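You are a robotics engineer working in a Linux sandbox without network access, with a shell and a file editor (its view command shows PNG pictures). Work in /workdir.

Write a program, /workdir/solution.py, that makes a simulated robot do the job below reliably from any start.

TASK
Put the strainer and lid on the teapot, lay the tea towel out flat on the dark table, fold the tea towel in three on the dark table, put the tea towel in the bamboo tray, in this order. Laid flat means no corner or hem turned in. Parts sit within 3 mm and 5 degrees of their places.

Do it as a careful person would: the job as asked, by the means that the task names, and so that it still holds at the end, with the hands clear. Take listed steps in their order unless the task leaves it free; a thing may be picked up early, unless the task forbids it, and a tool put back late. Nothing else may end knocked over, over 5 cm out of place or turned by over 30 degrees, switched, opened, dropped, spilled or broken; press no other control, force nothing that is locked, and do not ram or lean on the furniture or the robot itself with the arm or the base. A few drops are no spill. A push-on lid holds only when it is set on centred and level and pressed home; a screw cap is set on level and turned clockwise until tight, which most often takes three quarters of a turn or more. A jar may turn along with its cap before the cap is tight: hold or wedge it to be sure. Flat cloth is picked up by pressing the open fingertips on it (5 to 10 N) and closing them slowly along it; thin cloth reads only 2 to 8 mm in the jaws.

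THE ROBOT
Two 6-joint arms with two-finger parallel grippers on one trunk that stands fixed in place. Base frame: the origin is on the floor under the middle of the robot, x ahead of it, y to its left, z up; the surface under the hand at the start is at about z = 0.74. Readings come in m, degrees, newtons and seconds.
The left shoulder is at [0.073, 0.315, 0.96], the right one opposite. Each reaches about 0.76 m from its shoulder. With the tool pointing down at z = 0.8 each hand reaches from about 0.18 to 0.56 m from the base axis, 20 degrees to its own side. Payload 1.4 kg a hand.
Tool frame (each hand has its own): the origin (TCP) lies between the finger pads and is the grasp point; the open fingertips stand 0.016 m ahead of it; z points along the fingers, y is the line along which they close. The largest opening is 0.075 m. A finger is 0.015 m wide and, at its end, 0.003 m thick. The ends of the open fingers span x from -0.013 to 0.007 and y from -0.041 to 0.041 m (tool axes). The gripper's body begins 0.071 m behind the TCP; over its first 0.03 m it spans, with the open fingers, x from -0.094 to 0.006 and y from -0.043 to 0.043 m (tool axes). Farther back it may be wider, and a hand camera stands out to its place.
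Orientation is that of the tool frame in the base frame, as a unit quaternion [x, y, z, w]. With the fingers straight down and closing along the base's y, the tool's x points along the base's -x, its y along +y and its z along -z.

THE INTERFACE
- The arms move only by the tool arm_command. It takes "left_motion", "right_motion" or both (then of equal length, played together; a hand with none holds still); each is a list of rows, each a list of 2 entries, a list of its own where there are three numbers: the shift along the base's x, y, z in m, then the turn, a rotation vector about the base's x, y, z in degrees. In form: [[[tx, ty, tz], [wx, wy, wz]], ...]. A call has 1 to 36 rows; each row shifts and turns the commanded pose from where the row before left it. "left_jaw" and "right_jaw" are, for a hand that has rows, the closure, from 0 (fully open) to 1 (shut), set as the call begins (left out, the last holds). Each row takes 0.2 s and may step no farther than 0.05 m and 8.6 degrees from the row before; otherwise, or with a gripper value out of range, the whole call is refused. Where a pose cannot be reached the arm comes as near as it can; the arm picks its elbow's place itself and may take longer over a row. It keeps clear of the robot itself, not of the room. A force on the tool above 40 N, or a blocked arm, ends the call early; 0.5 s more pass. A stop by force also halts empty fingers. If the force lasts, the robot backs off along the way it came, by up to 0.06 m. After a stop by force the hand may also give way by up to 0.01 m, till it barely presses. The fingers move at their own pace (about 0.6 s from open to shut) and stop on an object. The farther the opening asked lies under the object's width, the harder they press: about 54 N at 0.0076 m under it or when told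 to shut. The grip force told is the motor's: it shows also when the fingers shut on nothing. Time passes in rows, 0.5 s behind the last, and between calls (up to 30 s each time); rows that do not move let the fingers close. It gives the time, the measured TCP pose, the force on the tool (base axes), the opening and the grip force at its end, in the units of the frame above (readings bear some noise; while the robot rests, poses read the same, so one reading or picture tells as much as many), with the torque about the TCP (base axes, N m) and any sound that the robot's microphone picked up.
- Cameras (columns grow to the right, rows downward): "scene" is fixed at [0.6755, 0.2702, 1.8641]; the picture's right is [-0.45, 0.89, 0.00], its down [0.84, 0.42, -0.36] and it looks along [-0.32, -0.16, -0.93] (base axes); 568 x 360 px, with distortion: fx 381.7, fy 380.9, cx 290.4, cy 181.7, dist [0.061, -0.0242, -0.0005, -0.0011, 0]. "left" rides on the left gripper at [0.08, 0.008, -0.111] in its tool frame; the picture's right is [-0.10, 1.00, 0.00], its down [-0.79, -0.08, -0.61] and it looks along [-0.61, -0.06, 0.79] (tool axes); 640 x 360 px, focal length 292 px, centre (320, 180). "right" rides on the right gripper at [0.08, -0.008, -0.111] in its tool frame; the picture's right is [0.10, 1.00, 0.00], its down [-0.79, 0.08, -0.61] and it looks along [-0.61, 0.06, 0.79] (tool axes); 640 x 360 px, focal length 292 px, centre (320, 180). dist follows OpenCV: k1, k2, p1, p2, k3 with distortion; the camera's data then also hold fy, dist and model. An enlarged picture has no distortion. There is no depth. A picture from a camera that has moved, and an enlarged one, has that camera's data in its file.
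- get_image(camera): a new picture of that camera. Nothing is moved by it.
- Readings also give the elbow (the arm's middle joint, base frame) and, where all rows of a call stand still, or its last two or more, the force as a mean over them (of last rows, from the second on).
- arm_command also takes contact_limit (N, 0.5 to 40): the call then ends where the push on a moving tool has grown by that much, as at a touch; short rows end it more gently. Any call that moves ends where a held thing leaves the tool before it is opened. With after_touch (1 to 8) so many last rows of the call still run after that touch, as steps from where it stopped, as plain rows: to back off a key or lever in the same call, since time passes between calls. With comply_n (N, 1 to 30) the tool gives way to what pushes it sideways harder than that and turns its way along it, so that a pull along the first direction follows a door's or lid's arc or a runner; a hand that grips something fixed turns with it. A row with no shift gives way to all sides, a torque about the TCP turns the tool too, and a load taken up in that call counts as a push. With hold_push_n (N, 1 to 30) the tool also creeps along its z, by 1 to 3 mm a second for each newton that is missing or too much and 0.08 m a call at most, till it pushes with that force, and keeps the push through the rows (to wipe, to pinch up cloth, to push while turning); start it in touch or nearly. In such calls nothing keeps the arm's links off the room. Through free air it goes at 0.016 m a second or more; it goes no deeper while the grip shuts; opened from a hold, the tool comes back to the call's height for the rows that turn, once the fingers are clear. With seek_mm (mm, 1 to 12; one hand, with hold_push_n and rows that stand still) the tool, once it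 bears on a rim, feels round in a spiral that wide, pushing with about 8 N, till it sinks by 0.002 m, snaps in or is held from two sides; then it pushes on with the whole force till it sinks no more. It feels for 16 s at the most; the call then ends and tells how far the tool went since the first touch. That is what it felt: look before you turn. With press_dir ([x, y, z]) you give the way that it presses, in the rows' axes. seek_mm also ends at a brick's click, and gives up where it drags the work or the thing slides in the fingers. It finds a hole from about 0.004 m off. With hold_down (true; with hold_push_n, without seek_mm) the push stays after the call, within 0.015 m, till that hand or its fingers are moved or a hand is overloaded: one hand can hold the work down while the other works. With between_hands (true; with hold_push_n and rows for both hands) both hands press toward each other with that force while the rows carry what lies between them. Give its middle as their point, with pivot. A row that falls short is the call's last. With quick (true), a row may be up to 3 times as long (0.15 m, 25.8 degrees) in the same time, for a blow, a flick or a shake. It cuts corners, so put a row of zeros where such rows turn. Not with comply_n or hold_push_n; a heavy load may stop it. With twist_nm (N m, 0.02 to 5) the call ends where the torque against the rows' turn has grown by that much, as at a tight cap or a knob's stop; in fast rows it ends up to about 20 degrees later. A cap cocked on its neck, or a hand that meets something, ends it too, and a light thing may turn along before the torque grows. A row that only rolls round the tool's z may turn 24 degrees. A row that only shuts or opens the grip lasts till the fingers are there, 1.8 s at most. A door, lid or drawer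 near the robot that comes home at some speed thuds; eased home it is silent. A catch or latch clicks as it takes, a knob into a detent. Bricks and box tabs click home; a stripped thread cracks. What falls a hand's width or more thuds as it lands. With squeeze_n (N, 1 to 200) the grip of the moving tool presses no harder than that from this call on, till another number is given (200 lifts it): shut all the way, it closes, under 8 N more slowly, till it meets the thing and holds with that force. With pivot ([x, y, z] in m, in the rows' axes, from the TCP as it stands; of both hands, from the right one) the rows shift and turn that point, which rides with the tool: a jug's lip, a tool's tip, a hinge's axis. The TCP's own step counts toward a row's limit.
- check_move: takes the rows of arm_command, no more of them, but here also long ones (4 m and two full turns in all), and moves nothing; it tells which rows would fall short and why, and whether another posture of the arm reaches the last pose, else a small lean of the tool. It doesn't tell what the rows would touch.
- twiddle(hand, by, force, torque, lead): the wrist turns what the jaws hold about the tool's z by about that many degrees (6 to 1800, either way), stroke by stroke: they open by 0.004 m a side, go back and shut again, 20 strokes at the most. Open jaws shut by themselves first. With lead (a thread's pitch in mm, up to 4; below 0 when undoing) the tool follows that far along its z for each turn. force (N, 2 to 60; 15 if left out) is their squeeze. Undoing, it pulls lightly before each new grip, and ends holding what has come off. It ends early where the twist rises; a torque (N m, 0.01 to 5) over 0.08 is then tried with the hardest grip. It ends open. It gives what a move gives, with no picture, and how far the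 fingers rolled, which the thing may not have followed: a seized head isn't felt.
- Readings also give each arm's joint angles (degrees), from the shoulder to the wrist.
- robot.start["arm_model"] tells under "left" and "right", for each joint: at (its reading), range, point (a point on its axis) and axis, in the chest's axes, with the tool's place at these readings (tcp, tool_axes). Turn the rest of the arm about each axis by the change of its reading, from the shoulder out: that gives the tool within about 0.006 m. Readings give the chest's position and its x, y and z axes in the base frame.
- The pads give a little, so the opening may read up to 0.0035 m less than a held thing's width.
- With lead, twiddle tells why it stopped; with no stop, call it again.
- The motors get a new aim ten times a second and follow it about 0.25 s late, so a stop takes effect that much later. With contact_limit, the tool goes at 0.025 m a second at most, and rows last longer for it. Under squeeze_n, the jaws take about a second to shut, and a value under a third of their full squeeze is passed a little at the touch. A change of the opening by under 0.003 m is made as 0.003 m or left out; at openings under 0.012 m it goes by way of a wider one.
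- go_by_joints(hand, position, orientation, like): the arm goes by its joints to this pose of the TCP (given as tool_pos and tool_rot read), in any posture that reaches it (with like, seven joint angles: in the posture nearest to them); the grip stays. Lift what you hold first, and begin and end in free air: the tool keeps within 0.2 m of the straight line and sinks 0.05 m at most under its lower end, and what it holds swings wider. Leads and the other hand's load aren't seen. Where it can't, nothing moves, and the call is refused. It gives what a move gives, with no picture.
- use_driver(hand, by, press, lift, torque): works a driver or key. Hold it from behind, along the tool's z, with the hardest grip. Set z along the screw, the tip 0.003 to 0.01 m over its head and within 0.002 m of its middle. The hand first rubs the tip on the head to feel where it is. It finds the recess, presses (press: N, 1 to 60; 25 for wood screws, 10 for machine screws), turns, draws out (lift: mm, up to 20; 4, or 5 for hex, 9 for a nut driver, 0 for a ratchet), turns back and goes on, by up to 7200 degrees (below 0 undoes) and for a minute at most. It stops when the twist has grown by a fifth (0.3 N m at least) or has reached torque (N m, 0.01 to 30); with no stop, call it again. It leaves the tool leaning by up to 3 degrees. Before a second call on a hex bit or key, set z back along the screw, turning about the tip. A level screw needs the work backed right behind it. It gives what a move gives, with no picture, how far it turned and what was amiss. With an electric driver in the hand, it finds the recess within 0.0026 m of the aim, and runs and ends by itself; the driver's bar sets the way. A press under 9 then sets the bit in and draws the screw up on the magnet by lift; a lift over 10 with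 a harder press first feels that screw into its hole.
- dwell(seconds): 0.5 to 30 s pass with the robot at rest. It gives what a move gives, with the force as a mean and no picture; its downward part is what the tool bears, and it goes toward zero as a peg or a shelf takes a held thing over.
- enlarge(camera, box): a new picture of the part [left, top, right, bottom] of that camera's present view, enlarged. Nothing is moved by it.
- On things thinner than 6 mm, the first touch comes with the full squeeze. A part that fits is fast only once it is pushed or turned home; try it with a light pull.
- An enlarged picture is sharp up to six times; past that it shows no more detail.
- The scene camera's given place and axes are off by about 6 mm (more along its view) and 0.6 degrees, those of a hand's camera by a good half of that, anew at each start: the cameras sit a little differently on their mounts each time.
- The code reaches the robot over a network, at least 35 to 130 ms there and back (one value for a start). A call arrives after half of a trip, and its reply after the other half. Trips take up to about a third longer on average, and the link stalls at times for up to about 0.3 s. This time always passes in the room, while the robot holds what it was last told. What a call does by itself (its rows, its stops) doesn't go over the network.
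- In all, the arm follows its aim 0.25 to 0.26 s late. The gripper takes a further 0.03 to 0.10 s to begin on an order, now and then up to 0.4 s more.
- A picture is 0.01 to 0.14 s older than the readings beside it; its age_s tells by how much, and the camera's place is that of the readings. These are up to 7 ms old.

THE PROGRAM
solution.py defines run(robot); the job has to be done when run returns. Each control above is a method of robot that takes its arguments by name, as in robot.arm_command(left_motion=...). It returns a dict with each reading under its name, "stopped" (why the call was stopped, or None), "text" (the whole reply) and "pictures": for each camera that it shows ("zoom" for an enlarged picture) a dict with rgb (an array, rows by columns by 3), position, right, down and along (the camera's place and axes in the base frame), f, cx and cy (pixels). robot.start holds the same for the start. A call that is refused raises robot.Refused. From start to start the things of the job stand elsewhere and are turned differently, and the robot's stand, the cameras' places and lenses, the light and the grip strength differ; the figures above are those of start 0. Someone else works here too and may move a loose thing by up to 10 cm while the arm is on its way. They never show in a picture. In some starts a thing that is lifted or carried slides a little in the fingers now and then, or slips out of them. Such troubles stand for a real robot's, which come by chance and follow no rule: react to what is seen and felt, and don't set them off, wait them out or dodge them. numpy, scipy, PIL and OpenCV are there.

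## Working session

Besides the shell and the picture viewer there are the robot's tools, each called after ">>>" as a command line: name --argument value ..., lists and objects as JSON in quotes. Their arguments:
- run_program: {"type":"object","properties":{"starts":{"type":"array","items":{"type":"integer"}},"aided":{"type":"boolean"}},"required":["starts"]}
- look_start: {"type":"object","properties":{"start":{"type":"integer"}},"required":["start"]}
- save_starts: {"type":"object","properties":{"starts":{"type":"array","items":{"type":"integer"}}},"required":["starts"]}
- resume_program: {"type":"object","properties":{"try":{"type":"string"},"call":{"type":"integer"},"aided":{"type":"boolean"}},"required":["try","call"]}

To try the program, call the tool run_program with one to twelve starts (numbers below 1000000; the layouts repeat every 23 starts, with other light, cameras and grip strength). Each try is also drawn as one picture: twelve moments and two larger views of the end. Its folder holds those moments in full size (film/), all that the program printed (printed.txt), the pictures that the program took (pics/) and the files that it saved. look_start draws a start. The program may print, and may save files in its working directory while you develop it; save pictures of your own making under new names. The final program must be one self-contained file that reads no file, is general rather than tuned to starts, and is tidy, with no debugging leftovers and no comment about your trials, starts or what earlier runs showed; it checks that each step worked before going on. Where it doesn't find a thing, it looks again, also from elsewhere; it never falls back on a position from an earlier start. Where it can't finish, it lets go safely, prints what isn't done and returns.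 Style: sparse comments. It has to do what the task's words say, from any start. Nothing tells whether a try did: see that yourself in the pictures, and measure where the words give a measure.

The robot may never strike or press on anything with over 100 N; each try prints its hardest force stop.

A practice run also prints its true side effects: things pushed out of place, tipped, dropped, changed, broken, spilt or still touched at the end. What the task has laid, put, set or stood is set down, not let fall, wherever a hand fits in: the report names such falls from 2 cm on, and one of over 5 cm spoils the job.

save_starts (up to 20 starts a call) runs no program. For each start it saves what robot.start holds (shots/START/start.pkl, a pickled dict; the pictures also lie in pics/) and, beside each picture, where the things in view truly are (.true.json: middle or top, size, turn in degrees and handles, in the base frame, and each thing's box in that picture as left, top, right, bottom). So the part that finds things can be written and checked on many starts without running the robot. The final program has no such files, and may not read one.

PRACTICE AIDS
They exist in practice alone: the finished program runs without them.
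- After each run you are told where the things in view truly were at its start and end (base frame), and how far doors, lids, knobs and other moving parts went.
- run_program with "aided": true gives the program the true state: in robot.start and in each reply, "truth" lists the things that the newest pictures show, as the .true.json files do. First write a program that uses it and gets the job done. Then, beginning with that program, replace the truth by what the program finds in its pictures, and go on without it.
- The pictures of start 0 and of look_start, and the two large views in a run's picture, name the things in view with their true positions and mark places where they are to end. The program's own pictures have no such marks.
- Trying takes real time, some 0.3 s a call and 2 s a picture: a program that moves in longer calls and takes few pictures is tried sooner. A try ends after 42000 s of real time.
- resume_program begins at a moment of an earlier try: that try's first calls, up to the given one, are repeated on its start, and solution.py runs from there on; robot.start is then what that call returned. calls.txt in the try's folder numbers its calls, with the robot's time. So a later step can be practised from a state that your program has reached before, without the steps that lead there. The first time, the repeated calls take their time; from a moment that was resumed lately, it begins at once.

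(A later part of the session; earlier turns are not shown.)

```bash
cd /workdir && cat src/c_rig.py src/d_room.py
```

```text
class Rig:
    """The robot, with hand poses and hand pictures in the scene camera's frame."""

    FINGERTIPS = np.array([[0.0055, -0.0404, TIP], [0.0055, 0.0404, TIP]])

    def __init__(self, robot):
        self.robot = robot
        self.state, self.latest = None, {}
        self.take_in(robot.start)
        chest = np.array(robot.start["chest position"])
        self.arms = {h: Arm(robot.start["arm_model"][h], chest) for h in HANDS}
        self.drift = {h: Drift(self.arms[h]) for h in HANDS}
        self.mount = {h: np.zeros(3) for h in HANDS}
        self.first = {name: (View(pic), self.latest.get(name)) for name, pic in robot.start["pictures"].items()}
        self.ground = Ground()
        self.aim = {h: self.reading(h) for h in HANDS}

    def take_in(self, reply):
        self.state = reply
        for h in HANDS:
            self.latest[h] = np.array(reply[h + "_tool_pos"]), Rotation.from_quat(reply[h + "_tool_rot"]).as_matrix()

    def call(self, name, **args):
        reply = getattr(self.robot, name)(**args)
        if "left_tool_pos" in reply:
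            self.take_in(reply)
        return reply

    def reading(self, hand):
        return self.latest[hand]

    def pose(self, hand):
        pos, rot = self.reading(hand)
        error = self.drift[hand].predict(pos, rot)[0]
        return pos + error[3:] / 1000, turn(error[:3]) @ rot

    def pos(self, hand):
        return self.pose(hand)[0]

    def tip(self, hand):
        pos, rot = self.pose(hand)
        return pos + TIP * rot[:, 2]

    def rot(self, hand):
        return self.pose(hand)[1]

    def as_read(self, hand, pos, rot):
        error = self.drift[hand].predict(pos, rot)[0]
        return pos - error[3:] / 1000, turn(-error[:3]) @ rot

    def force(self, hand):
        return np.array(self.state.get(hand + "_mean force") or self.state[hand + "_wrist_force"])

    def width(self, hand):
        return self.state[hand + "_gripper_width"]

    def picture(self, camera, box=None):
        if box is None:
            view = View(self.call("get_image", camera=camera)["pictures"][camera])
        else:
            view = View(self.call("enlarge", camera=camera, box=[int(round(b)) for b in box])["pictures"]["zoom"])
        if camera in HANDS:
            first, (pos, rot) = self.first[camera]
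            change = view.rot @ first.rot.T
            self.latest[camera] = view.pos + change @ (pos - first.pos), change @ rot
            view.pos = view.pos + change @ rot @ self.mount[camera]
        return view

    def placed(self, hand, view):
        pos, rot = self.reading(hand)
        return view.moved(self.drift[hand].predict(pos, rot)[0], pos)

    def look(self, camera, box=None):
        view = self.picture(camera, box)
        return self.placed(camera, view) if camera in HANDS else view

    def close_up(self, camera, points):
        """An enlarged picture that just holds the given points."""
        whole, then = self.first[camera]
        if camera in HANDS:
            pos, rot = self.pose(camera)
            points = then[0] + ((points - pos) @ rot - self.mount[camera]) @ then[1].T
        px = whole.pixel(points).reshape(-1, 2)
        size = np.array(whole.rgb.shape[1::-1])
        half = size / 2 * np.clip((np.ptp(px, axis=0) / size).max(), 1 / 6, 1)
        middle = np.clip((px.min(0) + px.max(0)) / 2, half, size - half)
        return self.look(camera, np.r_[middle - half, middle + half])

    def learn(self, hand, view, pos, rot):
        mean, spread = self.drift[hand].predict(pos, rot)
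        found = self.ground.locate(view, pos, mean, spread * 2)
        if found:
            self.drift[hand].add(pos, rot, *found[:2])
        return found

    def sight(self, hand):
        """A hand picture that also refines where the hand is."""
        view = self.picture(hand)
        self.learn(hand, view, *self.reading(hand))
        return self.placed(hand, view)

    def fit_mount(self, hand, shots):
        tips = fingertips([view for view, _, _ in shots])
        if tips is None:
            return False
        view, pos, rot = shots[0]

        def residual(shift):
            return np.r_[(view.pixel(pos + (self.FINGERTIPS - shift / 1000) @ rot.T) - tips).ravel(), shift / 4]

        fit = optimize.least_squares(residual, np.zeros(3))
        if abs(fit.fun).max() > 3:
            return False
        self.mount[hand] = self.mount[hand] + fit.x / 1000
        for view, _, rot in shots:
            view.pos = view.pos + rot @ fit.x / 1000
        return True

    def settle(self, hands=HANDS):
        """For hands at rest in free air: the next move starts from where they have got to."""
        self.aim.update({h: self.reading(h) for h in hands})

    def send(self, rows, jaws=None, **options):
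        """Plays rows of any number; returns why they were stopped, if they were."""
        count = len(next(iter(rows.values())))
        for first in range(0, count, 36):
            args = {h + "_motion": [[np.round(t, 5).tolist(), np.round(w, 3).tolist()]
                                    for t, w in r[first:first + 36]] for h, r in rows.items()}
            args.update({h + "_jaw": float(j) for h, j in (jaws or {}).items()})
            reply = self.call("arm_command", **args, **options)
            stopped = reply["stopped"] or ("fell short" if "out of reach" in reply["text"] else None)
            if stopped:
                self.settle(rows)
                return stopped
            for h, r in rows.items():
                for t, w in r[first:first + 36]:
                    self.aim[h] = self.aim[h][0] + t, turn(w) @ self.aim[h][1]
        return None

    def move(self, paths, step=0.048, swing=8.4, jaws=None, **options):
        """Takes each hand through its poses (position, rotation), the hands in step."""
        keys = {h: [self.aim[h]] + [self.as_read(h, *pose) for pose in path] for h, path in paths.items()}
        places = {h: np.array([pos for pos, _ in k]) for h, k in keys.items()}
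        turns = {h: Rotation.from_matrix([rot for _, rot in k]) for h, k in keys.items()}
        legs = np.max([np.maximum(norm(np.diff(places[h], axis=0)) / step,
                                  np.degrees((turns[h][1:] * turns[h][:-1].inv()).magnitude()) / swing) for h in keys], 0)
        clock = np.r_[0, np.cumsum(legs + 1e-6)]
        ticks = np.linspace(0, clock[-1], int(np.ceil(clock[-1])) + 1)
        rows = {}
        for h in keys:
            spots = np.stack([np.interp(ticks, clock, c) for c in places[h].T], 1)
            rots = Slerp(clock, turns[h])(ticks)
            rows[h] = list(zip(np.diff(spots, axis=0), (rots[1:] * rots[:-1].inv()).as_rotvec(degrees=True)))
        return self.send(rows, jaws, **options)

    def shift(self, shifts, step=0.02, **options):
        n = max(1, int(np.ceil(max(norm(by) for by in shifts.values()) / step)))
        return self.send({h: [(np.array(by) / n, np.zeros(3))] * n for h, by in shifts.items()}, **options)

    def jaws(self, closure, rows=1, **options):
        return self.send({h: [(np.zeros(3), np.zeros(3))] * rows for h in closure}, closure, **options)

    def polar(self, hand, angle, radius, z, lean=0.0):
        """A pose by its bearing (outward is positive) and distance from the arm's foot."""
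        yaw = angle if hand == "left" else -angle
        return at(self.arms[hand].base + radius * heading(yaw), z), tool(yaw, lean)

    def rise(self):
        """Takes both hands aside, above anything on the table."""
        self.move({h: [self.polar(h, 65, 0.26, 0.99)] for h in HANDS})

    def calibrate(self):
        """Finds each hand camera's place from its fingertips, and each hand's from the table's grain."""
        for x in (0.35, 0.6):
            for y in (-0.35, 0.0, 0.35):
                self.ground.add(self.close_up("scene", Grid([x - 0.14, y - 0.18], [x + 0.28, y + 0.36], 0.02).points()[:15, :19]))
        shots = {h: [] for h in HANDS}
        for angle, radius, z in ((10, 0.3, 0.97), (-10, 0.36, 0.93), (-25, 0.42, 0.9)):
            self.move({h: [self.polar(h, angle, radius, z)] for h in HANDS}, jaws=dict.fromkeys(HANDS, 0))
            for h in HANDS:
                shots[h].append((self.picture(h), *self.reading(h)))
        for h in HANDS:
            self.fit_mount(h, shots[h])
            for shot in shots[h]:
                self.learn(h, *shot)


class Room:
    """What stands on the table, as the scene camera shows it."""

    RIM = TABLE + 0.022
    POT_TOP = TABLE + 0.076

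    def __init__(self):
        self.near = self.far = self.ends = None
        self.tray = self.pot = None
        self.pot_axis = np.array([1.0, 0.0])
        self.parts, self.pot_top = {}, self.POT_TOP
        self.cloth = np.zeros((0, 2))

    def survey(self, view, wrong=()):
        """Finds the table, the tray and the tea things, but not at places known to be wrong; returns their names."""
        grid = Grid([0.0, -1.0], [1.1, 1.0], 0.002)
        colours = Colours(view.rgb)

        def flat(image, z):
            return view.sample(image.astype(np.float32), grid.points(z))

        def parts(mask, z, least):
            return blobs(flat(mask, z) > 0.5, least / grid.cell ** 2)

        core = (flat(colours.wood, TABLE) > 0.99) & (abs(grid.points()[..., :2] - [0.53, 0]) < [0.2, 0.45]).all(-1)
        warm, leafy = (np.median(flat(image, TABLE)[core]) for image in (colours.warm, colours.leafy))
        for top in parts(morph(colours.wood & (colours.leafy < leafy + 0.035) | colours.bamboo, cv2.MORPH_OPEN, 2), TABLE, 0.15)[:1]:
            xs, ys = (grid.low[k] + grid.cell * np.nonzero(count > share * count.max())[0]
                      for k, count, share in ((0, top.sum(1), 0.55), (1, top.sum(0), 0.4)))
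            self.near, self.far, self.ends = xs[0], max(xs[-1], xs[0] + 0.5), ys[[0, -1]]
        if self.near is None:
            return []
        seen = {}
        for tray in parts(morph(colours.bamboo, cv2.MORPH_CLOSE, 2), self.RIM - 0.006, 0.07)[:1]:
            middle, size, angle = cv2.minAreaRect(grid.place(np.argwhere(tray)).astype(np.float32))
            axis = heading(angle if size[0] > size[1] else angle + 90)
            seen["tray"], self.tray = middle, (np.array(middle), axis * np.sign(axis[0]), np.array([max(size), min(size)]) / 2)
        green = morph(colours.leafy > leafy + 0.11, cv2.MORPH_CLOSE, 1) & (colours.warm < warm - 0.12) & (colours.light > 3.2)
        for name, z, radii in (("pot", 0.045, (0.042, 0.065)), ("lid", 0.015, (0.02, 0.036))):
            for blob in parts(green, TABLE + z, 0.001):
                blob = ndimage.binary_fill_holes(morph(blob, cv2.MORPH_CLOSE, 4))
                depth = cv2.distanceTransform(blob.astype(np.uint8), cv2.DIST_L2, 5) * grid.cell
                if name == "lid" and "pot" in seen:
                    depth = depth * (norm(grid.points()[..., :2] - self.pot) > 0.07)
                middle = grid.place(np.argwhere(depth >= 0.85 * depth.max()).mean(0))
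                if radii[0] < depth.max() < radii[1] and self.on_table(middle) > -0.01 and name not in seen:
                    seen[name] = middle
                    if name == "pot":
                        spread = grid.place(np.argwhere(blob)) - middle
                        self.pot, self.pot_axis = middle, np.linalg.eigh(spread.T @ spread)[1][:, 1]
        grey = flat((colours.warm < warm - 0.15) & ~morph(green, cv2.MORPH_OPEN, 1), TABLE + 0.06)
        cloth = flat(morph(colours.blue, cv2.MORPH_OPEN, 1), TABLE + 0.06)
        self.cloth = grid.place(np.argwhere(flat(morph(colours.blue, cv2.MORPH_OPEN, 1), TABLE + 0.01) > 0.5))
        light = flat(np.log(view.rgb.mean(2) + 1), TABLE + 0.06)
        r = norm(np.indices((45, 45)).T - 22) * grid.cell

        def mean(image, low, high):
            ring = np.float32((r > low) & (r < high))
            return cv2.filter2D(image, -1, ring / ring.sum())

        flange = np.clip(mean(light, 0.023, 0.028) - mean(light, 0.014, 0.02), 0, 0.3) / 0.3
        score = mean(grey, 0.014, 0.028) * (0.5 + 0.5 * flange) - 0.4 * mean(grey, 0.033, 0.044) - 3 * mean(cloth, 0, 0.028)
        score[self.on_table(grid.points()) < -0.01] = 0
        for place in wrong:
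            score[norm(grid.points()[..., :2] - place[:2]) < 0.015] -= 0.3
        if score.max() > 0.45:
            seen["strainer"] = grid.place(np.unravel_index(score.argmax(), score.shape))
        self.parts = {name: at(seen[name], TABLE + top) for name, top in (("strainer", 0.06), ("lid", 0.035)) if name in seen}
        return list(seen)

    def on_table(self, p):
        """Level distance inward from the table's nearest edge."""
        return np.min([p[..., 0] - self.near, self.far - p[..., 0], p[..., 1] - self.ends[0], self.ends[1] - p[..., 1]], 0)

    def off_tray(self, p):
        """Level distance from the tray's rim, below zero inside it."""
        middle, axis, half = self.tray
        d = abs((p[..., :2] - middle) @ np.array([axis, left_of(axis)]).T) - half
        return norm(np.maximum(d, 0)) + np.minimum(d.max(-1), 0)

    def solids(self):
        """Upright cylinders (middle, radius, top) round the tea things."""
        pot = [(self.pot, 0.053, self.POT_TOP + 0.005), (self.pot, 0.032, self.pot_top)]
        pot += [(self.pot + s * self.pot_axis * 0.072, 0.025, self.POT_TOP) for s in (1, -1)]
        return pot + [(p[:2], 0.033, p[2]) for p in self.parts.values()]

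    def off_things(self, p):
        return np.min([norm(p[..., :2] - middle) - radius for middle, radius, _ in self.solids()], 0)

    def free(self, p):
        """Level distance from anything on the table, and from its edge."""
        return min(self.on_table(p), self.off_things(p), self.off_tray(p), norm(self.cloth - p[:2]).min(initial=1) - 0.015)

    def clearance(self, p):
        """Distance of points from the table, the wall behind it, the robot's stand and the things."""
        x, y, z = np.moveaxis(p, -1, 0)
        columns = [(norm(p[..., :2] - middle) - radius, top) for middle, radius, top in self.solids()]
        columns += [(abs(self.off_tray(p) + 0.003) - 0.003, self.RIM), (np.maximum(x - 0.13, abs(y) - 0.4), 0.92)]
        gaps = [np.hypot(np.maximum(d, 0), np.maximum(z - top, 0)) + np.minimum(np.maximum(d, z - top), 0)
                for d, top in columns]
        return np.min(gaps + [z - TABLE, self.far - x], 0)


class Planner:
    """Chooses how a hand is turned along a path of its fingertips."""

    BODY = np.array([[x, y, -0.082, 0.012] for x in (-0.085, -0.044, -0.003) for y in (-0.04, 0.04)]
                    + [[-0.02, y, -0.035, 0.012] for y in (-0.025, 0.025)]
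                    + [[0.085, 0, -0.115, 0.025], [0.035, 0, -0.13, 0.015]]
                    + [[-0.044, 0, z, 0.04] for z in (-0.125, -0.175)])
    TRANSIT = 0.93

    def __init__(self, rig, room):
        self.rig, self.room = rig, room
        self.angles = np.array([(yaw, lean) for yaw in range(-180, 180, 5) for lean in (-36, -24, -12, 0, 10, 20, 30, 38)])
        self.level = np.array([tool(yaw, lean) for yaw, lean in self.angles])
        tilts = [turn(tilt * at(heading(side - 90), 0)) for tilt in range(10, 100, 10)
                 for side in (0, 25, -25, 50, -50, 90, -90, 135, -135, 180)]
        spins = [turn([0, 0, s * spin]) for spin in (0, 15, 30, 45, 65, 90, 120, 150) for s in (1, -1)][1:]
        self.changes = np.array([tilt @ spin for tilt in [np.eye(3)] + tilts for spin in spins])

    def strain(self, hand, tip, rots, other=None):
        """Joint angles, and a cost that is over one where limits, things or the other hand are in the way."""
        arm = self.rig.arms[hand]
        pos = tip - TIP * rots[..., 2]
        error = self.rig.drift[hand].predict(tip, tool(bearing(tip[:2] - arm.base), 20))[0]
        q, margin = arm.margin(pos - error[3:] / 1000, turn(-error[:3]) @ rots)
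        body = pos[..., None, :] + self.BODY[:, :3] @ np.swapaxes(rots, -1, -2)
        gap = (self.room.clearance(body) - self.BODY[:, 3]).min(-1)
        cost = over(-margin, -9, 7) + over(-gap, -0.018, 0.012)
        if other is not None:
            side = (body - (tip + other) / 2) @ unit((tip - other) * [1, 1, 0]) - self.BODY[:, 3]
            cost = cost + over(-side.min(-1), -0.02, 0.012) + over(-side[..., -1], -0.08, 0.012)
        return q, cost

    def grips(self, spots, slack=30.0):
        """Turns for pinches at (place, closing direction), clear of things and of each other; and their cost."""
        rots, total = {}, 0
        for hand, (spot, closing) in spots.items():
            other = at(spots[OTHER[hand]][0], TABLE) if len(spots) == 2 else None
            askew = abs(wrap(2 * (self.angles[:, 0] + 90 - bearing(closing)))) / 2
            (q, low), (_, high) = (self.strain(hand, at(spot, z), self.level, other) for z in (TABLE, TABLE + 0.06))
            cost = (askew / slack) ** 2 + (self.angles[:, 1] / 45) ** 2 + (q[:, 5] / 200) ** 2 + 2 * (low + high)
            rots[hand], total = self.level[cost.argmin()], total + cost.min()
        return rots, total

    def route(self, hand, tips, wishes, others, end=None):
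        """Poses through the tips that work the wrist little and keep near the wished turns."""
        best, joints, back = np.zeros(1), self.rig.arms[hand].solve(*self.rig.reading(hand))[0][None], []
        for k, (tip, wish, other) in enumerate(zip(tips, wishes, others)):
            outward = turn([0, 0, bearing(tip[:2] - self.rig.arms[hand].base)])
            rots = end[None] if end is not None and k == len(tips) - 1 else outward @ self.changes @ outward.T @ wish
            q, cost = self.strain(hand, tip, rots, other)
            cost = 4 * cost + 0.5 * (3 - np.einsum("nij,ij->n", rots, wish))
            keep = np.argsort(cost)[:500]
            total = best[:, None] + (((joints[:, None] - q[keep]) / 45) ** 2).sum(-1) + cost[keep]
            best, joints = total.min(0), q[keep]
            back.append((rots[keep], total.argmin(0)))
        path, k = [], best.argmin()
        for tip, (rots, previous) in zip(tips[::-1], back[::-1]):
            path.append((tip - TIP * rots[k][:, 2], rots[k]))
            k = previous[k]
        return path[::-1]

    def paths(self, tips, ends, exact=False):
        """Poses that take the fingertips through their points while the hands turn toward the given ends."""
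        tips = {h: np.r_[[self.rig.tip(h)], points] for h, points in tips.items()}
        legs = np.max([norm(np.diff(points, axis=0)) for points in tips.values()], 0)
        knots = np.concatenate([k + np.arange(1, n + 1) / n for k, n in enumerate(np.ceil(legs / 0.09 + 1e-6))])
        share = np.interp(knots, range(len(legs) + 1), np.r_[0, np.cumsum(legs + 1e-6)])
        tips = {h: np.stack([np.interp(knots, range(len(points)), c) for c in points.T], 1) for h, points in tips.items()}
        paths = {}
        for h, points in tips.items():
            start = self.rig.rot(h)
            change = turn_of(ends[h] @ start.T)
            wishes = [turn(change * s) @ start for s in share / share[-1]]
            paths[h] = self.route(h, points, wishes, tips.get(OTHER[h], [None] * len(points)), ends[h] if exact else None)
        return paths

    def follow(self, tips, ends, exact=False, **options):
        return self.rig.move(self.paths(tips, ends, exact), **options)

    def travel(self, goals, **options):
        """Brings hands over the things on the table to poses given as (fingertips, turn)."""
        tips = {}
        for h, (tip, _) in goals.items():
            here = self.rig.tip(h)
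            far = norm(tip[:2] - here[:2]) > 0.03
            tips[h] = [at(p, max(p[2], self.TRANSIT)) if far else p for p in (here, tip)] + [tip]
        stopped = self.follow(tips, {h: rot for h, (_, rot) in goals.items()}, exact=True, **options)
        self.rig.settle(goals)
        return stopped

    def park(self, hands=HANDS):
        return self.travel({h: self.rig.polar(h, 60, 0.27, 0.97) for h in hands})
```

```bash
cd /workdir && cat src/e_round.py src/f_teapot.py
```

```text
class Round:
    """A round thing, known by its circular edges: radius and height in mm, and the way their face is turned."""

    def __init__(self, *edges):
        self.edges = np.array(edges) * [0.001, 0.001, 1]

    def rings(self, middle, axis, count=90):
        """Points on the edges, the outward direction and the face's normal at each."""
        a = unit(np.cross(axis, [0.6, 0.8, 0.01]))
        out = np.tile(heading(np.arange(count) * 360 / count) @ [a, np.cross(axis, a)], (len(self.edges), 1))
        radius, height, face = np.repeat(self.edges, count, 0).T[..., None]
        return middle + out * radius + axis * height, out, out * np.sin(np.radians(face)) + axis * np.cos(np.radians(face))

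    def cover(self, view, middle, axis):
        """The pixels that the thing hides."""
        points, out, _ = self.rings(middle, axis)
        hull = cv2.convexHull(view.pixel(points + 0.001 * out).round().astype(np.int32))
        return cv2.fillConvexPoly(np.zeros(view.rgb.shape[:2], np.uint8), hull, 1) > 0

    @staticmethod
    def slopes(view, sigma):
        r, g, b = np.log(blur(view.rgb, sigma) + 8).transpose(2, 0, 1)
        return np.array([np.dot([1j, 1], np.stack(np.gradient(c), -2)) for c in (g, 2 * (r - b), 3 * g - 1.5 * (r + b))]) * sigma

    def trace(self, view, middle, axis, count=90):
        """The edges in a picture: points, pixels, normals, and which of them face the camera."""
        points, out, face = self.rings(middle, axis, count)
        px = view.pixel(points)
        normal = unit(left_of(view.pixel(points + 0.001 * np.cross(axis, out)) - px))
        return points, px, normal, dot(face, unit(view.pos - points)) > 0.12

    def search(self, view, middle, axis, reach, shown):
        """A few places near a guess where many edges of the picture run along the circles."""
        slopes = self.slopes(view, max(1, 0.0005 * view.f[0] / norm(middle - view.pos)))
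        edges = np.pad((slopes ** 2).sum(0) / ((abs(slopes) ** 2).sum(0) + 0.04 ** 2) * shown, 1)
        points, _, normal, facing = self.trace(view, middle, axis, 36)
        span = np.arange(-reach, reach + 1e-4, 0.001)
        shifts = np.array(list(itertools.product(span, span, np.arange(-0.005, 0.0051, 0.001))))
        px = np.clip(view.pixel(points[facing] + shifts[:, None]) + 1.5, 0, np.array(edges.shape[::-1]) - 1).astype(int)
        score = (edges[px[..., 1], px[..., 0]] @ (normal[facing] @ [1, -1j]) ** 2).real
        for _ in range(4):
            best = shifts[score.argmax()]
            score[norm(shifts - best) < 0.0025] = -1
            yield middle + best

    def refine(self, view, slopes, shown, start, axis, height, play):
        """Fits the circles to the nearest edges; returns the share of them that was met, and the pose."""
        scale = view.f[0] / norm(start - view.pos)
        steps = np.linspace(-2, 2, 41)

        def pose(v):
            return start + v[:3] / 1000, turn([v[3], v[4], 0]) @ axis

        def read(image, px):
            return ndimage.map_coordinates(image, [px[..., 1], px[..., 0]], order=1)

        def gaps(v):
            return dot(view.pixel(self.rings(*pose(v))[0]) - found, normal)[used] / max(scale * 0.00015, 0.3)

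        def residual(v):
            gap = gaps(v)
            return np.r_[gap / (1 + gap ** 2) ** 0.35, (pose(v)[0][2] - height) / 0.003, v[3:] / play]

        v = np.zeros(5)
        for width in (0.0008, 0.0006, 0.0004, 0.0003):
            _, px, normal, facing = self.trace(view, *pose(v))
            facing &= read(shown, px) > 0.99
            line = px[:, None] + normal[:, None] * steps[:, None] * max(width * scale, 1)
            rise = norm(np.stack([(read(s, line) * (normal @ [1, -1j])[:, None]).real for s in slopes], -1))
            peak = np.pad((rise[:, 1:-1] > rise[:, :-2]) & (rise[:, 1:-1] >= rise[:, 2:]), ((0, 0), (1, 1)))
            worth = peak * np.sqrt(rise) * (rise > 0.012) * np.exp(-steps ** 2 / 2)
            found, used = line[np.arange(len(px)), worth.argmax(1)], facing & worth.any(1)
            v = optimize.least_squares(residual, v, max_nfev=15).x
        return np.exp(-gaps(v) ** 2 / 2).sum() / max(facing.sum(), 60), pose(v), (found[used], gaps(v), facing.sum())

    def find(self, view, middle, axis=UP, reach=0.008, play=0.4, hidden=False):
        """The middle and the axis, which may be about play degrees off the given one; None if the thing isn't there."""
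        shown = np.pad(np.ones(np.array(view.rgb.shape[:2]) - 6), 3) * np.logical_not(hidden)
        slopes = self.slopes(view, 1.1)
        share, pose, debug = max((self.refine(view, slopes, shown, start, axis, middle[2], play)
                           for start in [middle, *self.search(view, middle, axis, reach, shown)]), key=lambda fit: fit[0])
        self.debug = share, debug[2], debug[0], debug[1]
        return pose if share > 0.45 else None


MOUTH = Round((27.5, 0, 0), (26, -1.3, -45))
FLANGE = Round((29, 0, 0), (22.6, 0, 0), (21.4, -1.2, -45), (29, -10, 90))
STRAINER = Round((29, 0, 0), (22.6, 0, 0), (21.4, -1.2, -45), (29, -10, 90), (24.2, -57.2, 100))
LID = Round((29, 0, 0), (29, -4, 90))


# Heights are those of a part's first edge: over the table, over its seat's first edge, and of the fingertips over it.
Part = collections.namedtuple("Part", "name shape seat standing seated depth grip width")


class Teapot:
    """Puts the strainer and the lid on the teapot with the left hand."""

    PARTS = (Part("strainer", STRAINER, MOUTH, 0.06, 0.01, 0.05, -0.008, 0.057),
             Part("lid", LID, FLANGE, 0.0115, 0.004, 0.0075, 0.0105, 0.017))
    HAND = "left"

    def __init__(self, rig, room, planner):
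        self.rig, self.room, self.planner = rig, room, planner
        self.wrong = []

    def survey(self):
        self.planner.park()
        self.room.survey(self.rig.look("scene"), self.wrong)

    def look(self, *middles):
        corners = 0.042 * np.array([[1, 1, 0], [1, -1, 0], [-1, 1, 0], [-1, -1, 0]])
        return self.rig.close_up(self.HAND, np.concatenate([middle + corners for middle in middles]))

    def grip_pose(self, part, middle, rot):
        """The tool's place with the fingertips' lowest corner at the part's grip height."""
        return middle + (part.grip + 0.007 * abs(rot[2, 0])) * UP + 0.004 * rot[:, 2] * [1, 1, 0] - TIP * rot[:, 2]

    def turns(self, part, here, there, leans=(0, 10, 20, 30, 38)):
        """The hand's turns for taking a part and for setting it down, at one lean; and their cost."""
        rots = np.array([[tool(yaw, lean) for yaw in range(-180, 180, 5)] for lean in leans])
        costs = []
        for middle, rise in ((here, 0.05), (there, part.depth + 0.02)):
            (q, low), (_, high) = (self.planner.strain(self.HAND, middle + (part.grip + z) * UP, rots) for z in (0, rise))
            costs.append(low + high + (q[..., 5] / 200) ** 2)
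        total = costs[0].min(1) + costs[1].min(1) + (np.array(leans) / 60) ** 2
        k = total.argmin()
        return rots[k, costs[0][k].argmin()], rots[k, costs[1][k].argmin()], total[k]

    def nudge(self, pos, rot, **options):
        """Moves the command by what the hand lacks of a pose."""
        here, turned = self.rig.pose(self.HAND)
        n = int(max(norm(pos - here) / 0.02, norm(turn_of(rot @ turned.T)) / 5)) + 1
        return self.rig.send({self.HAND: [((pos - here) / n, turn_of(rot @ turned.T) / n)] * n}, **options)

    def holds(self, part):
        return abs(self.rig.width(self.HAND) - part.width) < 0.005

    def let_go(self, part):
        self.rig.jaws({self.HAND: max(0, 1 - (part.width + 0.025) / 0.075)}, rows=2)
        self.rig.settle([self.HAND])
        self.rig.shift({self.HAND: 0.04 * UP})

    def take(self, part, middle, rot):
        """Grips a part that was seen near a place; returns its middle."""
        rig, hand = self.rig, self.HAND
        self.planner.travel({hand: (self.grip_pose(part, middle, rot) + TIP * rot[:, 2] + 0.045 * UP, rot)}, jaws={hand: 0})
        rig.sight(hand)
        for reach in (0.016, 0.006, 0.004, 0.004):
            found = part.shape.find(self.look(middle), middle, reach=reach, play=2)
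            if not found:
                self.wrong.append(middle)
                rig.shift({hand: 0.04 * UP})
                raise Mishap
            middle = found[0]
            if norm(self.grip_pose(part, middle, rot) - rig.pos(hand)) < 0.0016:
                break
            self.nudge(self.grip_pose(part, middle, rot), rot)
        rig.jaws({hand: 1}, rows=3, squeeze_n=30)
        if not self.holds(part):
            self.let_go(part)
            raise Mishap
        rig.settle([hand])
        self.room.parts.pop(part.name, None)
        return middle

    def align(self, part, inside, seat, height):
        """Brings the held part level to a height over its seat, by sight; returns both middles, or None."""
        rig, hand = self.rig, self.HAND
        for k in range(8):
            if not self.holds(part):
                raise Mishap
            pos, rot = rig.pose(hand)
            view = self.look(pos + rot @ inside[0], seat)
            pos, rot = rig.pose(hand)
            tries = (part.shape.find(view, pos + rot @ inside[0], rot @ turn([0, tilt, 0]) @ inside[1], play=4)
                     for tilt in (0, 7, -7, 15, -15))
            held = next(filter(None, tries), None)
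            found = held and part.seat.find(view, seat, reach=0.006 if k else 0.014, hidden=part.shape.cover(view, *held))
            if not found:
                return None
            seat, inside[:] = found[0], [(held[0] - pos) @ rot, held[1] @ rot]
            level = np.degrees(np.cross(held[1], UP))
            miss = seat + height * UP - held[0]
            if norm(miss[:2]) < 0.0006 + 0.00015 * k and abs(miss[2]) < 0.004 and norm(level) < 1.2:
                return held[0], seat
            self.nudge(seat + height * UP + turn(level) @ (pos - held[0]), turn(level) @ rot)
        return None

    def insert(self, part, middle, seat):
        """Lowers an aligned part and presses it home; False if it stops short."""
        pos, rot = self.rig.pose(self.HAND)
        home = pos + seat + part.seated * UP - middle
        for height in [part.depth - 0.01, 0.02, 0.003] if part.depth > 0.02 else [part.depth + 0.001]:
            if self.nudge(home + height * UP, rot) or self.rig.pos(self.HAND)[2] > home[2] + height + 0.007:
                return False
        self.nudge(home - 0.008 * UP, rot)
        return self.rig.pos(self.HAND)[2] < home[2] + 0.004 and self.holds(part)

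    def set_down(self, part, inside, spot, rot):
        tip = spot + rot @ (TIP * UP - inside[0])
        self.planner.follow({self.HAND: [at(p, max(self.rig.tip(self.HAND)[2], tip[2] + 0.02)) for p in (self.rig.tip(self.HAND), tip)]
                             + [tip - 0.004 * UP]}, {self.HAND: rot}, exact=True, step=0.025)
        self.let_go(part)

    def inside(self, middle):
        """The place and the axis of a part that was just gripped, in the tool's frame."""
        pos, rot = self.rig.pose(self.HAND)
        return [(middle - pos) @ rot, UP @ rot]

    def move_aside(self, part, middle, home, cost):
        """Moves a part to a free place from which it is easier to bring home, if there is one."""
        spots = [middle + at(r * heading(a), 0) for r in (0.06, 0.1) for a in range(0, 360, 45)]
        self.room.parts.pop(part.name, None)
        plans = [(self.turns(part, middle, p, (-30, -20, -10, 0, 20)), self.turns(part, p, home)[2], p)
                 for p in spots if self.room.free(p) > 0.045]
        plans = [(turns[2] + onward, turns, p) for turns, onward, p in plans if turns[2] + onward < cost - 1]
        if plans:
            _, (first, last, _), spot = min(plans, key=lambda plan: plan[0])
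            middle = self.take(part, middle, first)
            self.set_down(part, self.inside(middle), at(spot, middle[2]), last)
            return spot

    def put_on(self, part, middle):
        """Takes a part from a place to the teapot; returns where it lies then, and whether it sits."""
        rig, hand = self.rig, self.HAND
        home = at(self.room.pot, self.room.pot_top + part.seated)
        first, last, cost = self.turns(part, middle, home)
        if cost > 2 and (spot := self.move_aside(part, middle, home, cost)) is not None:
            return spot, False
        middle = self.take(part, middle, first)
        inside = self.inside(middle)
        height = part.seated + part.depth + 0.014
        for _ in range(4):
            seat = at(self.room.pot, self.room.pot_top)
            tip = seat + height * UP + last @ (TIP * UP - inside[0])
            self.planner.follow({hand: [at(rig.tip(hand), tip[2] + 0.008), tip + 0.008 * UP, tip]}, {hand: last}, exact=True, step=0.035)
            rig.settle([hand])
            rig.sight(hand)
            aligned = self.align(part, inside, seat, height)
            if aligned and self.insert(part, *aligned):
                self.let_go(part)
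                home = aligned[1] + part.seated * UP
                found = (FLANGE if part.seat is MOUTH else LID).find(self.look(home), home, play=4)
                return found and (found[0], abs(found[0][2] - home[2]) < 0.003 and norm(found[1][:2]) < 0.05)
            rig.settle([hand])
            self.nudge(at(rig.pos(hand), tip[2] + 0.03), rig.rot(hand))
            if not aligned:
                self.survey()
                self.room.parts.pop(part.name, None)
                last = turn([0, 0, bearing(self.room.pot - rig.arms[hand].base) - bearing(seat[:2] - rig.arms[hand].base)]) @ last
        self.set_down(part, inside, middle, first)

    def close(self):
        for part in self.PARTS:
            lies = None
            for attempt in range(8):
                if attempt and not lies:
                    self.survey()
                if not lies and part.name not in self.room.parts:
                    continue
                try:
                    lies = self.put_on(part, lies[0] if lies else at(self.room.parts[part.name], TABLE + part.standing))
                except Mishap:
                    lies = None
                if lies and lies[1]:
                    break
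            else:
                raise Failure(f"the {part.name} is not on the teapot")
            self.room.pot, self.room.pot_top = lies[0][:2], self.room.pot_top + part.seated
        self.room.pot_top += 0.024
        self.rig.jaws({self.HAND: 0}, squeeze_n=200)
```

```bash
cd /workdir && cat src/e_shape.py src/f_towel.py
```

```text
Corner = collections.namedtuple("Corner", "tip inward trust flat")


class Shape:
    """The towel as seen from above: its outline, and the corners that stick out."""

    PERIOD, STRIPE = 0.0424, 0.0175

    def __init__(self, view, grid):
        self.grid = grid
        points = grid.points(TABLE + 0.003)
        colours = Colours(view.rgb, 0.6)
        blue = view.sample(morph(colours.blue, cv2.MORPH_OPEN, 1).astype(np.float32), points) > 0.5
        near = cv2.distanceTransform((~blue).astype(np.uint8), cv2.DIST_L2, 5) * grid.cell < 0.017
        pale = view.sample(white_or_blue(colours).astype(np.float32), points) > 0.5
        parts = blobs(morph(morph(near & pale, cv2.MORPH_OPEN, 1), cv2.MORPH_CLOSE, 2))
        self.mask = ndimage.binary_fill_holes(parts[0]) if parts else np.zeros(grid.shape, bool)
        self.area = self.mask.sum() * grid.cell ** 2
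        if not parts:
            return
        warm = view.sample(colours.warm, points)
        white, dark = np.percentile(warm[self.mask], [88, 6])
        self.dye = np.clip((white - warm) / (white - dark), 0, 1).astype(np.float32)
        contour = cv2.findContours(self.mask.astype(np.uint8), cv2.RETR_EXTERNAL, cv2.CHAIN_APPROX_NONE)[0][0]
        self.outline = grid.place(contour[:, 0, ::-1])
        self.hull = self.outline[cv2.convexHull(self.outline.astype(np.float32), returnPoints=False)[:, 0]]
        self.cells = grid.place(np.argwhere(self.mask))
        self.middle = self.cells.mean(0)

    def about(self, point, radius):
        return self.cells[norm(self.cells - point) < radius]

    def weave(self, t):
        return np.clip(0.5 + (self.STRIPE / 2 - abs(t % self.PERIOD - self.PERIOD / 2)) / 0.004, 0, 1) / 2

    def likeness(self, tip, inward):
        """How well a free corner of the woven pattern fits near a tip (0 to 1), with its place and bisector."""
        ab = Grid([-0.0051, -0.0051], [0.035, 0.035], 0.0026).points()[..., :2].reshape(-1, 2) + 0.0012
        inside = ab.min(1) > 0
        dye = self.weave(ab).sum(1)
        weight = np.exp(-norm(ab) / 0.02)
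        cover = blur(self.mask, 0.7)

        def misfit(v):
            hems = heading(v[..., 2:4]) * v[..., 4:6, None]
            p = v[..., None, :2] / 1000 + ab @ hems
            seen = self.grid.read(cover, p)
            wrong = np.where(inside, seen * (2 * (self.grid.read(self.dye, p) - dye)) ** 2 + (1 - seen) ** 2, seen ** 2)
            warp = ((v[..., 3] - v[..., 2] - 90) / 130) ** 2 + 0.5 * ((v[..., 4:6] - 1) ** 2).sum(-1)
            return np.minimum(wrong, 1) @ weight / weight.sum() + warp

        best = np.r_[tip * 1000, bearing(inward) - 45, bearing(inward) + 45, 1, 1]
        spread = np.array([3, 3, 18, 18, 0.08, 0.08])
        draw = np.random.default_rng(0)
        for _ in range(9):
            trials = best + draw.normal(size=(150, 6)) * spread
            elite = trials[np.argsort(misfit(trials))[:12]]
            best, spread = elite.mean(0), 0.5 * elite.std(0) + 0.45 * spread
        return 1 - float(misfit(best)), best[:2] / 1000, heading(best[2:4].mean())

    def share(self, radius):
        """For each point of the outline, the part of a disc about it that is cloth."""
        kernel = disc(int(radius / self.grid.cell)).astype(np.float32)
        return self.grid.read(cv2.filter2D(self.mask.astype(np.float32), -1, kernel / kernel.sum()), self.outline)

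    def corners(self):
        """Points that stick out, each with the way into the cloth and the chance that it is a true corner."""
        wide, close = self.share(0.016), self.share(0.006)
        found = []
        for k in np.argsort(wide):
            tip = self.outline[k]
            around = norm(self.outline - tip) < 0.008
            if wide[k] > 0.43 or wide[k] > wide[around].min() or any(norm(tip - c.tip) < 0.016 for c in found):
                continue
            inward = unit(self.about(tip, 0.03).mean(0) - tip)
            like, place, bisector = self.likeness(tip, inward)
            like -= 0.6 * max(0, close[around].min() - 0.36)
            white = 1 - np.clip(2 * self.grid.read(self.dye, self.about(tip, 0.008)).mean(), 0, 1)
            narrow = np.clip((0.3 - len(self.about(tip, 0.04)) * self.grid.cell ** 2 / (np.pi * 0.04 ** 2)) / 0.15, 0, 1)
            trust = max(np.clip((like - 0.78) / 0.18, 0, 1), 0.1 + (0.2 + 0.45 * white) * narrow)
            found.append(Corner(place, bisector, trust, True) if like > 0.9 else Corner(tip, inward, trust, False))
        return found

    def hemmed(self, a, b):
        """Whether one straight hem runs between two corners."""
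        gaps = norm(np.linspace(a.tip, b.tip, 20)[:, None] - self.outline[::2]).min(1)
        along = unit(b.tip - a.tip)
        square = all(abs(abs(c.inward @ along) - 0.7) < 0.2 for c in (a, b))
        return a.flat and b.flat and square and gaps.max() < 0.015

    def extreme(self, direction):
        return self.hull[np.argmax(self.hull @ direction)]

    def ends(self, axis):
        """The left and the right corner at the end to which the axis points."""
        return {h: self.extreme(axis + SIDE[h] * left_of(axis) * np.sign(axis[0])) for h in HANDS}

    def faults(self):
        """For cloth that lies nearly flat, the corners that are turned in; None if it is far from flat."""
        _, axis, length, width = self.box()
        if self.area < 0.112 or not (0.395 < length < 0.445 and 0.28 < width < 0.325):
            return None
        good = [c.tip for c in self.corners() if c.flat]
        ways = [unit(a * axis + b * left_of(axis)) for a in (1, -1) for b in (1, -1)]
        faults = [Corner(self.extreme(way), -way, 0, False) for way in ways
                  if not any(norm(self.extreme(way) - tip) < 0.01 for tip in good)]
        return faults if faults or self.area > 0.96 * cv2.contourArea(self.hull.astype(np.float32)) else None

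    def box(self):
        """The tightest rectangle round the cloth: middle, long axis, length and width."""
        middle, size, angle = cv2.minAreaRect(self.hull.astype(np.float32))
        axis = heading(angle if size[0] > size[1] else angle + 90)
        return np.array(middle), axis * np.sign(axis[0]), max(size), min(size)


class Towel:
    """Spreads, folds and stows the towel."""

    HOVER = TABLE + 0.12
    THIRD = 0.133

    def __init__(self, rig, room, planner):
        self.rig, self.room, self.planner = rig, room, planner
        self.grips, self.missed = {}, []
        self.luck = np.random.default_rng(1)

    def look(self):
        if not self.grips:
            self.planner.park()
        whole = self.rig.look("scene")
        grid = Grid([0.05, -0.9], [0.95, 0.9], 0.004)
        blue = whole.sample(Colours(whole.rgb, 0.6).blue.astype(np.float32), grid.points()) > 0.5
        parts = blobs(morph(morph(blue, cv2.MORPH_CLOSE, 5), cv2.MORPH_OPEN, 2), 200)
        if not parts:
            return None
        cells = grid.place(np.argwhere(morph(parts[0], cv2.MORPH_DILATE, 10)))
        view = self.rig.close_up("scene", np.c_[cells, np.full(len(cells), TABLE)])
        shape = Shape(view, Grid(cells.min(0), cells.max(0), 0.001))
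        return shape if shape.area > 0.005 else None

    def spot(self, corner):
        """Where to pinch a corner, and the way in which the fingers close."""
        tries = sum(norm(corner.tip - p) < 0.04 for p in self.missed)
        return corner.tip + (0.016 + 0.004 * min(tries, 3)) * corner.inward, left_of(corner.inward)

    def pinch(self, spots, closure=0.5, slack=30.0, least=0.0008):
        """Pinches the cloth up at (place, closing direction) with each hand named; lets go if one misses."""
        rig = self.rig
        rots = self.planner.grips(spots, slack)[0]

        def poses(z):
            return {h: [(at(spots[h][0], z) - TIP * rot[:, 2], rot)] for h, rot in rots.items()}

        self.planner.travel({h: (at(spots[h][0], self.HOVER), rots[h]) for h in spots}, jaws=dict.fromkeys(spots, closure))
        for h in spots:
            rig.sight(h)
        rig.move(poses(TABLE + 0.03), step=0.04)
        rig.settle(spots)
        pressed = {h: [(pos - rig.arms[h].give(pos, rot, 6 * UP), rot)] for h, [(pos, rot)] in poses(TABLE - 0.006).items()}
        rig.move({h: poses(TABLE)[h] + pressed[h] for h in spots}, step=0.018)
        rig.jaws(dict.fromkeys(spots, 1), rows=2)
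        self.grips = rots
        missed = [spots[h][0] for h in spots if rig.width(h) < least]
        self.missed = self.missed + missed if missed else []
        if missed:
            self.release()
        return not missed

    def holds(self):
        return all(self.rig.width(h) > 0.0005 for h in self.grips)

    def release(self):
        hands, self.grips = list(self.grips), {}
        self.rig.jaws(dict.fromkeys(hands, 0.3))
        self.rig.settle(hands)
        self.rig.shift({h: 0.05 * UP for h in hands}, step=0.025)

    def carry(self, tips, ends, **options):
        """Takes the held cloth along a path, going on after a stop unless it has slipped."""
        for _ in range(3):
            stopped = self.planner.follow(tips, ends, **options)
            if not self.holds():
                break
            gaps = np.max([norm(np.array(points) - self.rig.tip(h)) for h, points in tips.items()], 0)
            if not stopped or gaps[-1] < 0.02:
                return
            tips = {h: points[min(gaps.argmin() + 1, len(points) - 1):] for h, points in tips.items()}
        raise Mishap

    def put_down(self):
        """Lowers whatever is still held and lets go."""
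        rig = self.rig
        for h in [h for h in self.grips if rig.width(h) <= 0.0005]:
            del self.grips[h]
            rig.jaws({h: 0.3})
        if self.grips:
            spots = self.plot(list(self.grips), 0.2 * (len(self.grips) - 1), 0.2, 0.2, 0.1, range(-90, 91, 30))[0]
            idle = [h for h in HANDS if h not in self.grips]
            if idle:
                self.planner.park(idle)
            self.planner.follow({h: [at(p, max(rig.tip(h)[2], TABLE + 0.1)), at(p, TABLE + 0.02)] for h, p in spots.items()}, self.grips)
            self.release()

    def stretch(self):
        """Draws the hands apart until the cloth is taut, eases off, and returns its span."""
        rig = self.rig
        rig.settle()
        while self.holds():
            line = rig.tip("left") - rig.tip("right")
            lag = (rig.aim["left"][0] - rig.aim["right"][0] - rig.reading("left")[0] + rig.reading("right")[0]) @ unit(line)
            if lag > 0.026:
                by = unit(line) * (lag - 0.004) / 2
                rig.shift({"left": -by, "right": by})
                rig.settle()
            if lag > 0.026 or norm(line) > 0.42 or rig.shift({h: SIDE[h] * 0.018 * unit(line) for h in HANDS}):
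                return norm(rig.tip("left") - rig.tip("right"))
        raise Mishap

    def reach(self, hand, spot, most=0.52):
        radius = norm(spot - self.rig.arms[hand].base)
        return (over(radius, most, 0.06) + over(radius, most - 0.2, 0.5) + over(-radius, -0.25, 0.06)
                + over(-spot[..., 0], -0.26, 0.025))

    def access(self, hand, spot):
        """The cost of pinching or letting go at a place."""
        return (self.reach(hand, spot) + over(-self.room.off_things(spot), -0.07, 0.04)
                + over(-abs(self.room.off_tray(spot)), -0.03, 0.025) + over(-self.room.on_table(spot), -0.02, 0.012))

    def plot(self, hands, span, run, width, border, angles, extra=None, throw=0.0):
        """Where to lay hanging cloth: the hands' last places and the way in which it trails."""
        room = self.room
        x, y, angle = np.meshgrid(room.near + np.arange(0.025, 0.4, 0.015), np.arange(-0.6, 0.61, 0.015), list(angles))
        middle, trail = np.c_[x.ravel(), y.ravel()], heading(angle.ravel())
        across = left_of(trail)
        cost = 0
        for h in hands:
            spot = middle + SIDE[h] * span / 2 * across
            cost = cost + self.access(h, spot) + self.reach(h, spot + trail * (run - throw), 0.68)
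        keep = np.argsort(cost)[:6000]
        middle, trail, across, cost = middle[keep], trail[keep], across[keep], cost[keep]
        cover = [(a, b) for a in np.linspace(0, run, 9) for b in np.linspace(-width / 2, width / 2, 5)]
        cloth = middle[:, None] + np.array(cover) @ np.stack([trail, across], 1)
        cost = cost + over(-room.off_things(cloth).min(1), -0.045, 0.025) + over(-room.on_table(cloth).min(1), -border, 0.015)
        k = (cost + (extra(middle, trail, room.off_tray(cloth)) if extra else 0)).argmin()
        return {h: middle[k] + SIDE[h] * span / 2 * across[k] for h in hands}, trail[k]

    def flat_plot(self, span):
        """The place for laying the towel flat by a short hem."""
        def extra(middle, trail, tray):
            return (1 - trail[:, 0]) / 0.03 + over(-tray.min(1), -0.04, 0.02)

        return self.plot(HANDS, span, 0.47, 0.3, 0.04, range(-12, 13, 4), extra, throw=0.08)

    def turned(self, was, now):
        """The hands' turns that keep each pinch as it was made when the cloth's direction changes."""
        return {h: turn([0, 0, bearing(now[h]) - bearing(was[h])]) @ rot for h, rot in self.grips.items()}

    def sweep(self, spots, trail, way, ends, **options):
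        """Carries the cloth through points given by distance along the trail and height."""
        self.carry({h: [at(p + trail * a, TABLE + z) for a, z in way] for h, p in spots.items()}, ends, **options)

    def lay(self, spots, trail, length, drag, ends, floor=0.0):
        """Lowers hanging cloth while drawing it along, and lets go."""
        self.sweep(spots, trail, [(length + drag, length + 0.03 + floor)], ends)
        self.rig.call("dwell", seconds=0.8)
        way = np.array([(length + drag - 0.08, length - 0.03), (drag + 0.07, 0.07), (0.03, 0.04), (0, 0.008)])
        self.sweep(spots, trail, way + [0, floor], ends, step=0.04)
        self.release()

    def cast(self, spots, trail, ends):
        """Swings the hanging towel out beyond the hands' reach and draws it back flat."""
        self.sweep(spots, trail, [(0.08, 0.42)], ends)
        self.rig.call("dwell", seconds=0.8)
        far = min(max(a for a in np.arange(0.2, 0.401, 0.01) if a < 0.21 or norm(p + a * trail - self.rig.arms[h].base) < 0.7)
                  for h, p in spots.items())
        self.sweep(spots, trail, [(far, 0.41), (far - 0.08, 0.3), (0.2, 0.1)], ends, step=0.13, swing=25, quick=True)
        self.sweep(spots, trail, [(0.03, 0.04), (0, 0.008)], ends, step=0.04)
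        self.release()

    def trail_out(self, hand, corner):
        """Hangs the towel by one corner and trails it out on the table."""
        def extra(middle, trail, tray):
            return self.access(OTHER[hand], middle + trail * 0.47) + 0.5 * (tray < 0).mean(1)

        spots, trail = self.plot([hand], 0, 0.5, 0.2, 0.05, -SIDE[hand] * np.arange(45, 136, 15), extra)
        ends = self.turned({hand: corner.inward}, {hand: trail})
        start = spots[hand] + trail * 0.5
        self.carry({hand: [at(corner.tip, TABLE + 0.15), at((corner.tip + start) / 2, TABLE + 0.45)]}, ends)
        self.lay(spots, trail, 0.47, 0.03, ends)

    def spread_by(self, corners):
        """Hangs the towel between two corners and lays it down toward the robot."""
        was = {h: c.inward for h, c in corners.items()}
        spots, trail = self.flat_plot(min(norm(corners["left"].tip - corners["right"].tip) - 0.05, 0.27))
        apart = min(norm(corners["left"].tip - corners["right"].tip) - 0.05, 0.38)
        middle = (spots["left"] + spots["right"]) / 2 + 0.1 * trail
        self.carry({h: [at(self.rig.tip(h), TABLE + 0.1), at(middle + [0, SIDE[h] * apart / 2], TABLE + 0.42)] for h in HANDS},
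                   self.turned(was, {h: [0.8, -SIDE[h]] for h in HANDS}))
        span = self.stretch()
        if span < 0.33:
            spots, trail = self.flat_plot(span)
            return self.cast(spots, trail, self.turned(was, {h: trail - SIDE[h] * left_of(trail) for h in HANDS}))
        length, drag, square = (0.23, 0.13, 0) if span > 0.415 else (0.29, 0.08, 1)
        spots, trail = self.plot(HANDS, span, length + drag, span + 0.03, 0.06, range(-30, 31, 10),
                                 lambda middle, trail, tray: (1 - trail[:, 0]) / 0.3 + 2 * (tray < 0).mean(1))
        self.lay(spots, trail, length, drag, self.turned(was, {h: square * trail - SIDE[h] * left_of(trail) for h in HANDS}))

    def options(self, shape):
        """Corners for one hand or for both, with how much lifting them should open the towel."""
        corners = shape.corners()
        corners = [c._replace(trust=max(c.trust, 0.8)) if any(norm(c.tip - d.tip) > 0.44 for d in corners) else c for c in corners]
        extent = norm(shape.hull - shape.middle).max()
        for h in HANDS:
            edge = shape.outline[self.access(h, shape.outline).argmin()]
            for c in corners + [Corner(edge, unit(shape.about(edge, 0.04).mean(0) - edge), 0, False)]:
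                yield (0.2 * c.trust + 0.1 * norm(c.tip - shape.middle) / extent) * np.interp(shape.area, [0.035, 0.06], [1, 0.3]), {h: c}
        for a, b in itertools.permutations(corners, 2):
            apart = norm(a.tip - b.tip)
            if shape.area < 0.027 or apart < 0.19 or a.tip[1] < b.tip[1] - 0.08:
                continue
            if shape.hemmed(a, b):
                worth = 1.6 if apart < 0.33 else 1.1
            else:
                diagonal = np.interp(shape.area, [0.045, 0.06], [0.75, 0.2])
                worth = np.interp(apart, [0.19, 0.24, 0.31, 0.35, 0.42, 0.44], [0.4, 1, 1, 0.75, 0.75, diagonal])
            behind = (shape.middle - a.tip) @ left_of(unit(a.tip - b.tip))
            yield worth * a.trust * b.trust * np.interp(behind, [0, 0.06], [1, 0.6]), {"left": a, "right": b}

    def choose(self, shape):
        def burden(pick):
            return sum(0.15 * self.access(h, self.spot(c)[0]) + 0.1 * sum(norm(c.tip - p) < 0.04 for p in self.missed)
                       for h, c in pick.items())

        options = sorted(((worth - burden(pick), pick) for worth, pick in self.options(shape)), key=lambda o: -o[0])[:6]
        return max(options, key=lambda o: o[0] + self.luck.normal(0, 0.015)
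                   - 0.06 * self.planner.grips({h: self.spot(c) for h, c in o[1].items()})[1])[1]

    def open_up(self, shape):
        pick = self.choose(shape)
        if self.pinch({h: self.spot(c) for h, c in pick.items()}):
            self.spread_by(pick) if len(pick) == 2 else self.trail_out(*pick.popitem())

    def free_corner(self, corner):
        """Lifts the cloth behind a corner that is turned in, so that it springs out."""
        spot = corner.tip + 0.035 * corner.inward
        hand = min(HANDS, key=lambda h: self.access(h, spot))
        if self.pinch({hand: (spot, left_of(corner.inward))}):
            self.sweep({hand: spot}, corner.inward, [(0.015, 0.06), (0.005, 0.035), (0, 0.008)], self.grips, step=0.02)
            self.release()

    def fold(self, shape):
        """Lifts the near hem and lays the towel back and forth in three layers."""
        axis = shape.box()[1]
        corners = {h: Corner(tip, unit(axis - SIDE[h] * left_of(axis)), 1, True) for h, tip in shape.ends(-axis).items()}
        spots = {h: self.spot(c) for h, c in corners.items()}
        if not self.pinch(spots):
            return False
        half = norm(spots["left"][0] - spots["right"][0]) / 2 - 0.003
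        middle = (spots["left"][0] + spots["right"][0]) / 2
        middle = middle + axis * (max(self.room.near, 0.25) + 0.02 - middle[0])
        self.sweep({h: middle + SIDE[h] * half * left_of(axis) for h in HANDS}, axis, [(0.01, 0.06), (0, 0.245)], self.grips, step=0.035)
        shape = self.look()
        if shape is None:
            raise Mishap
        far = shape.ends(axis)
        across = unit(far["left"] - far["right"])
        if abs(norm(far["left"] - far["right"]) - 0.29) > 0.03:
            raise Mishap
        hem = {h: (far["left"] + far["right"]) / 2 + SIDE[h] * half * across for h in HANDS}
        way = [(self.THIRD - 0.01, 0.255), (-0.02, 0.115), (0.02, 0.1), (self.THIRD - 0.04, 0.045), (self.THIRD - 0.011, 0.018)]
        self.sweep(hem, left_of(across), way, self.grips, step=0.03)
        self.release()
        return True
```

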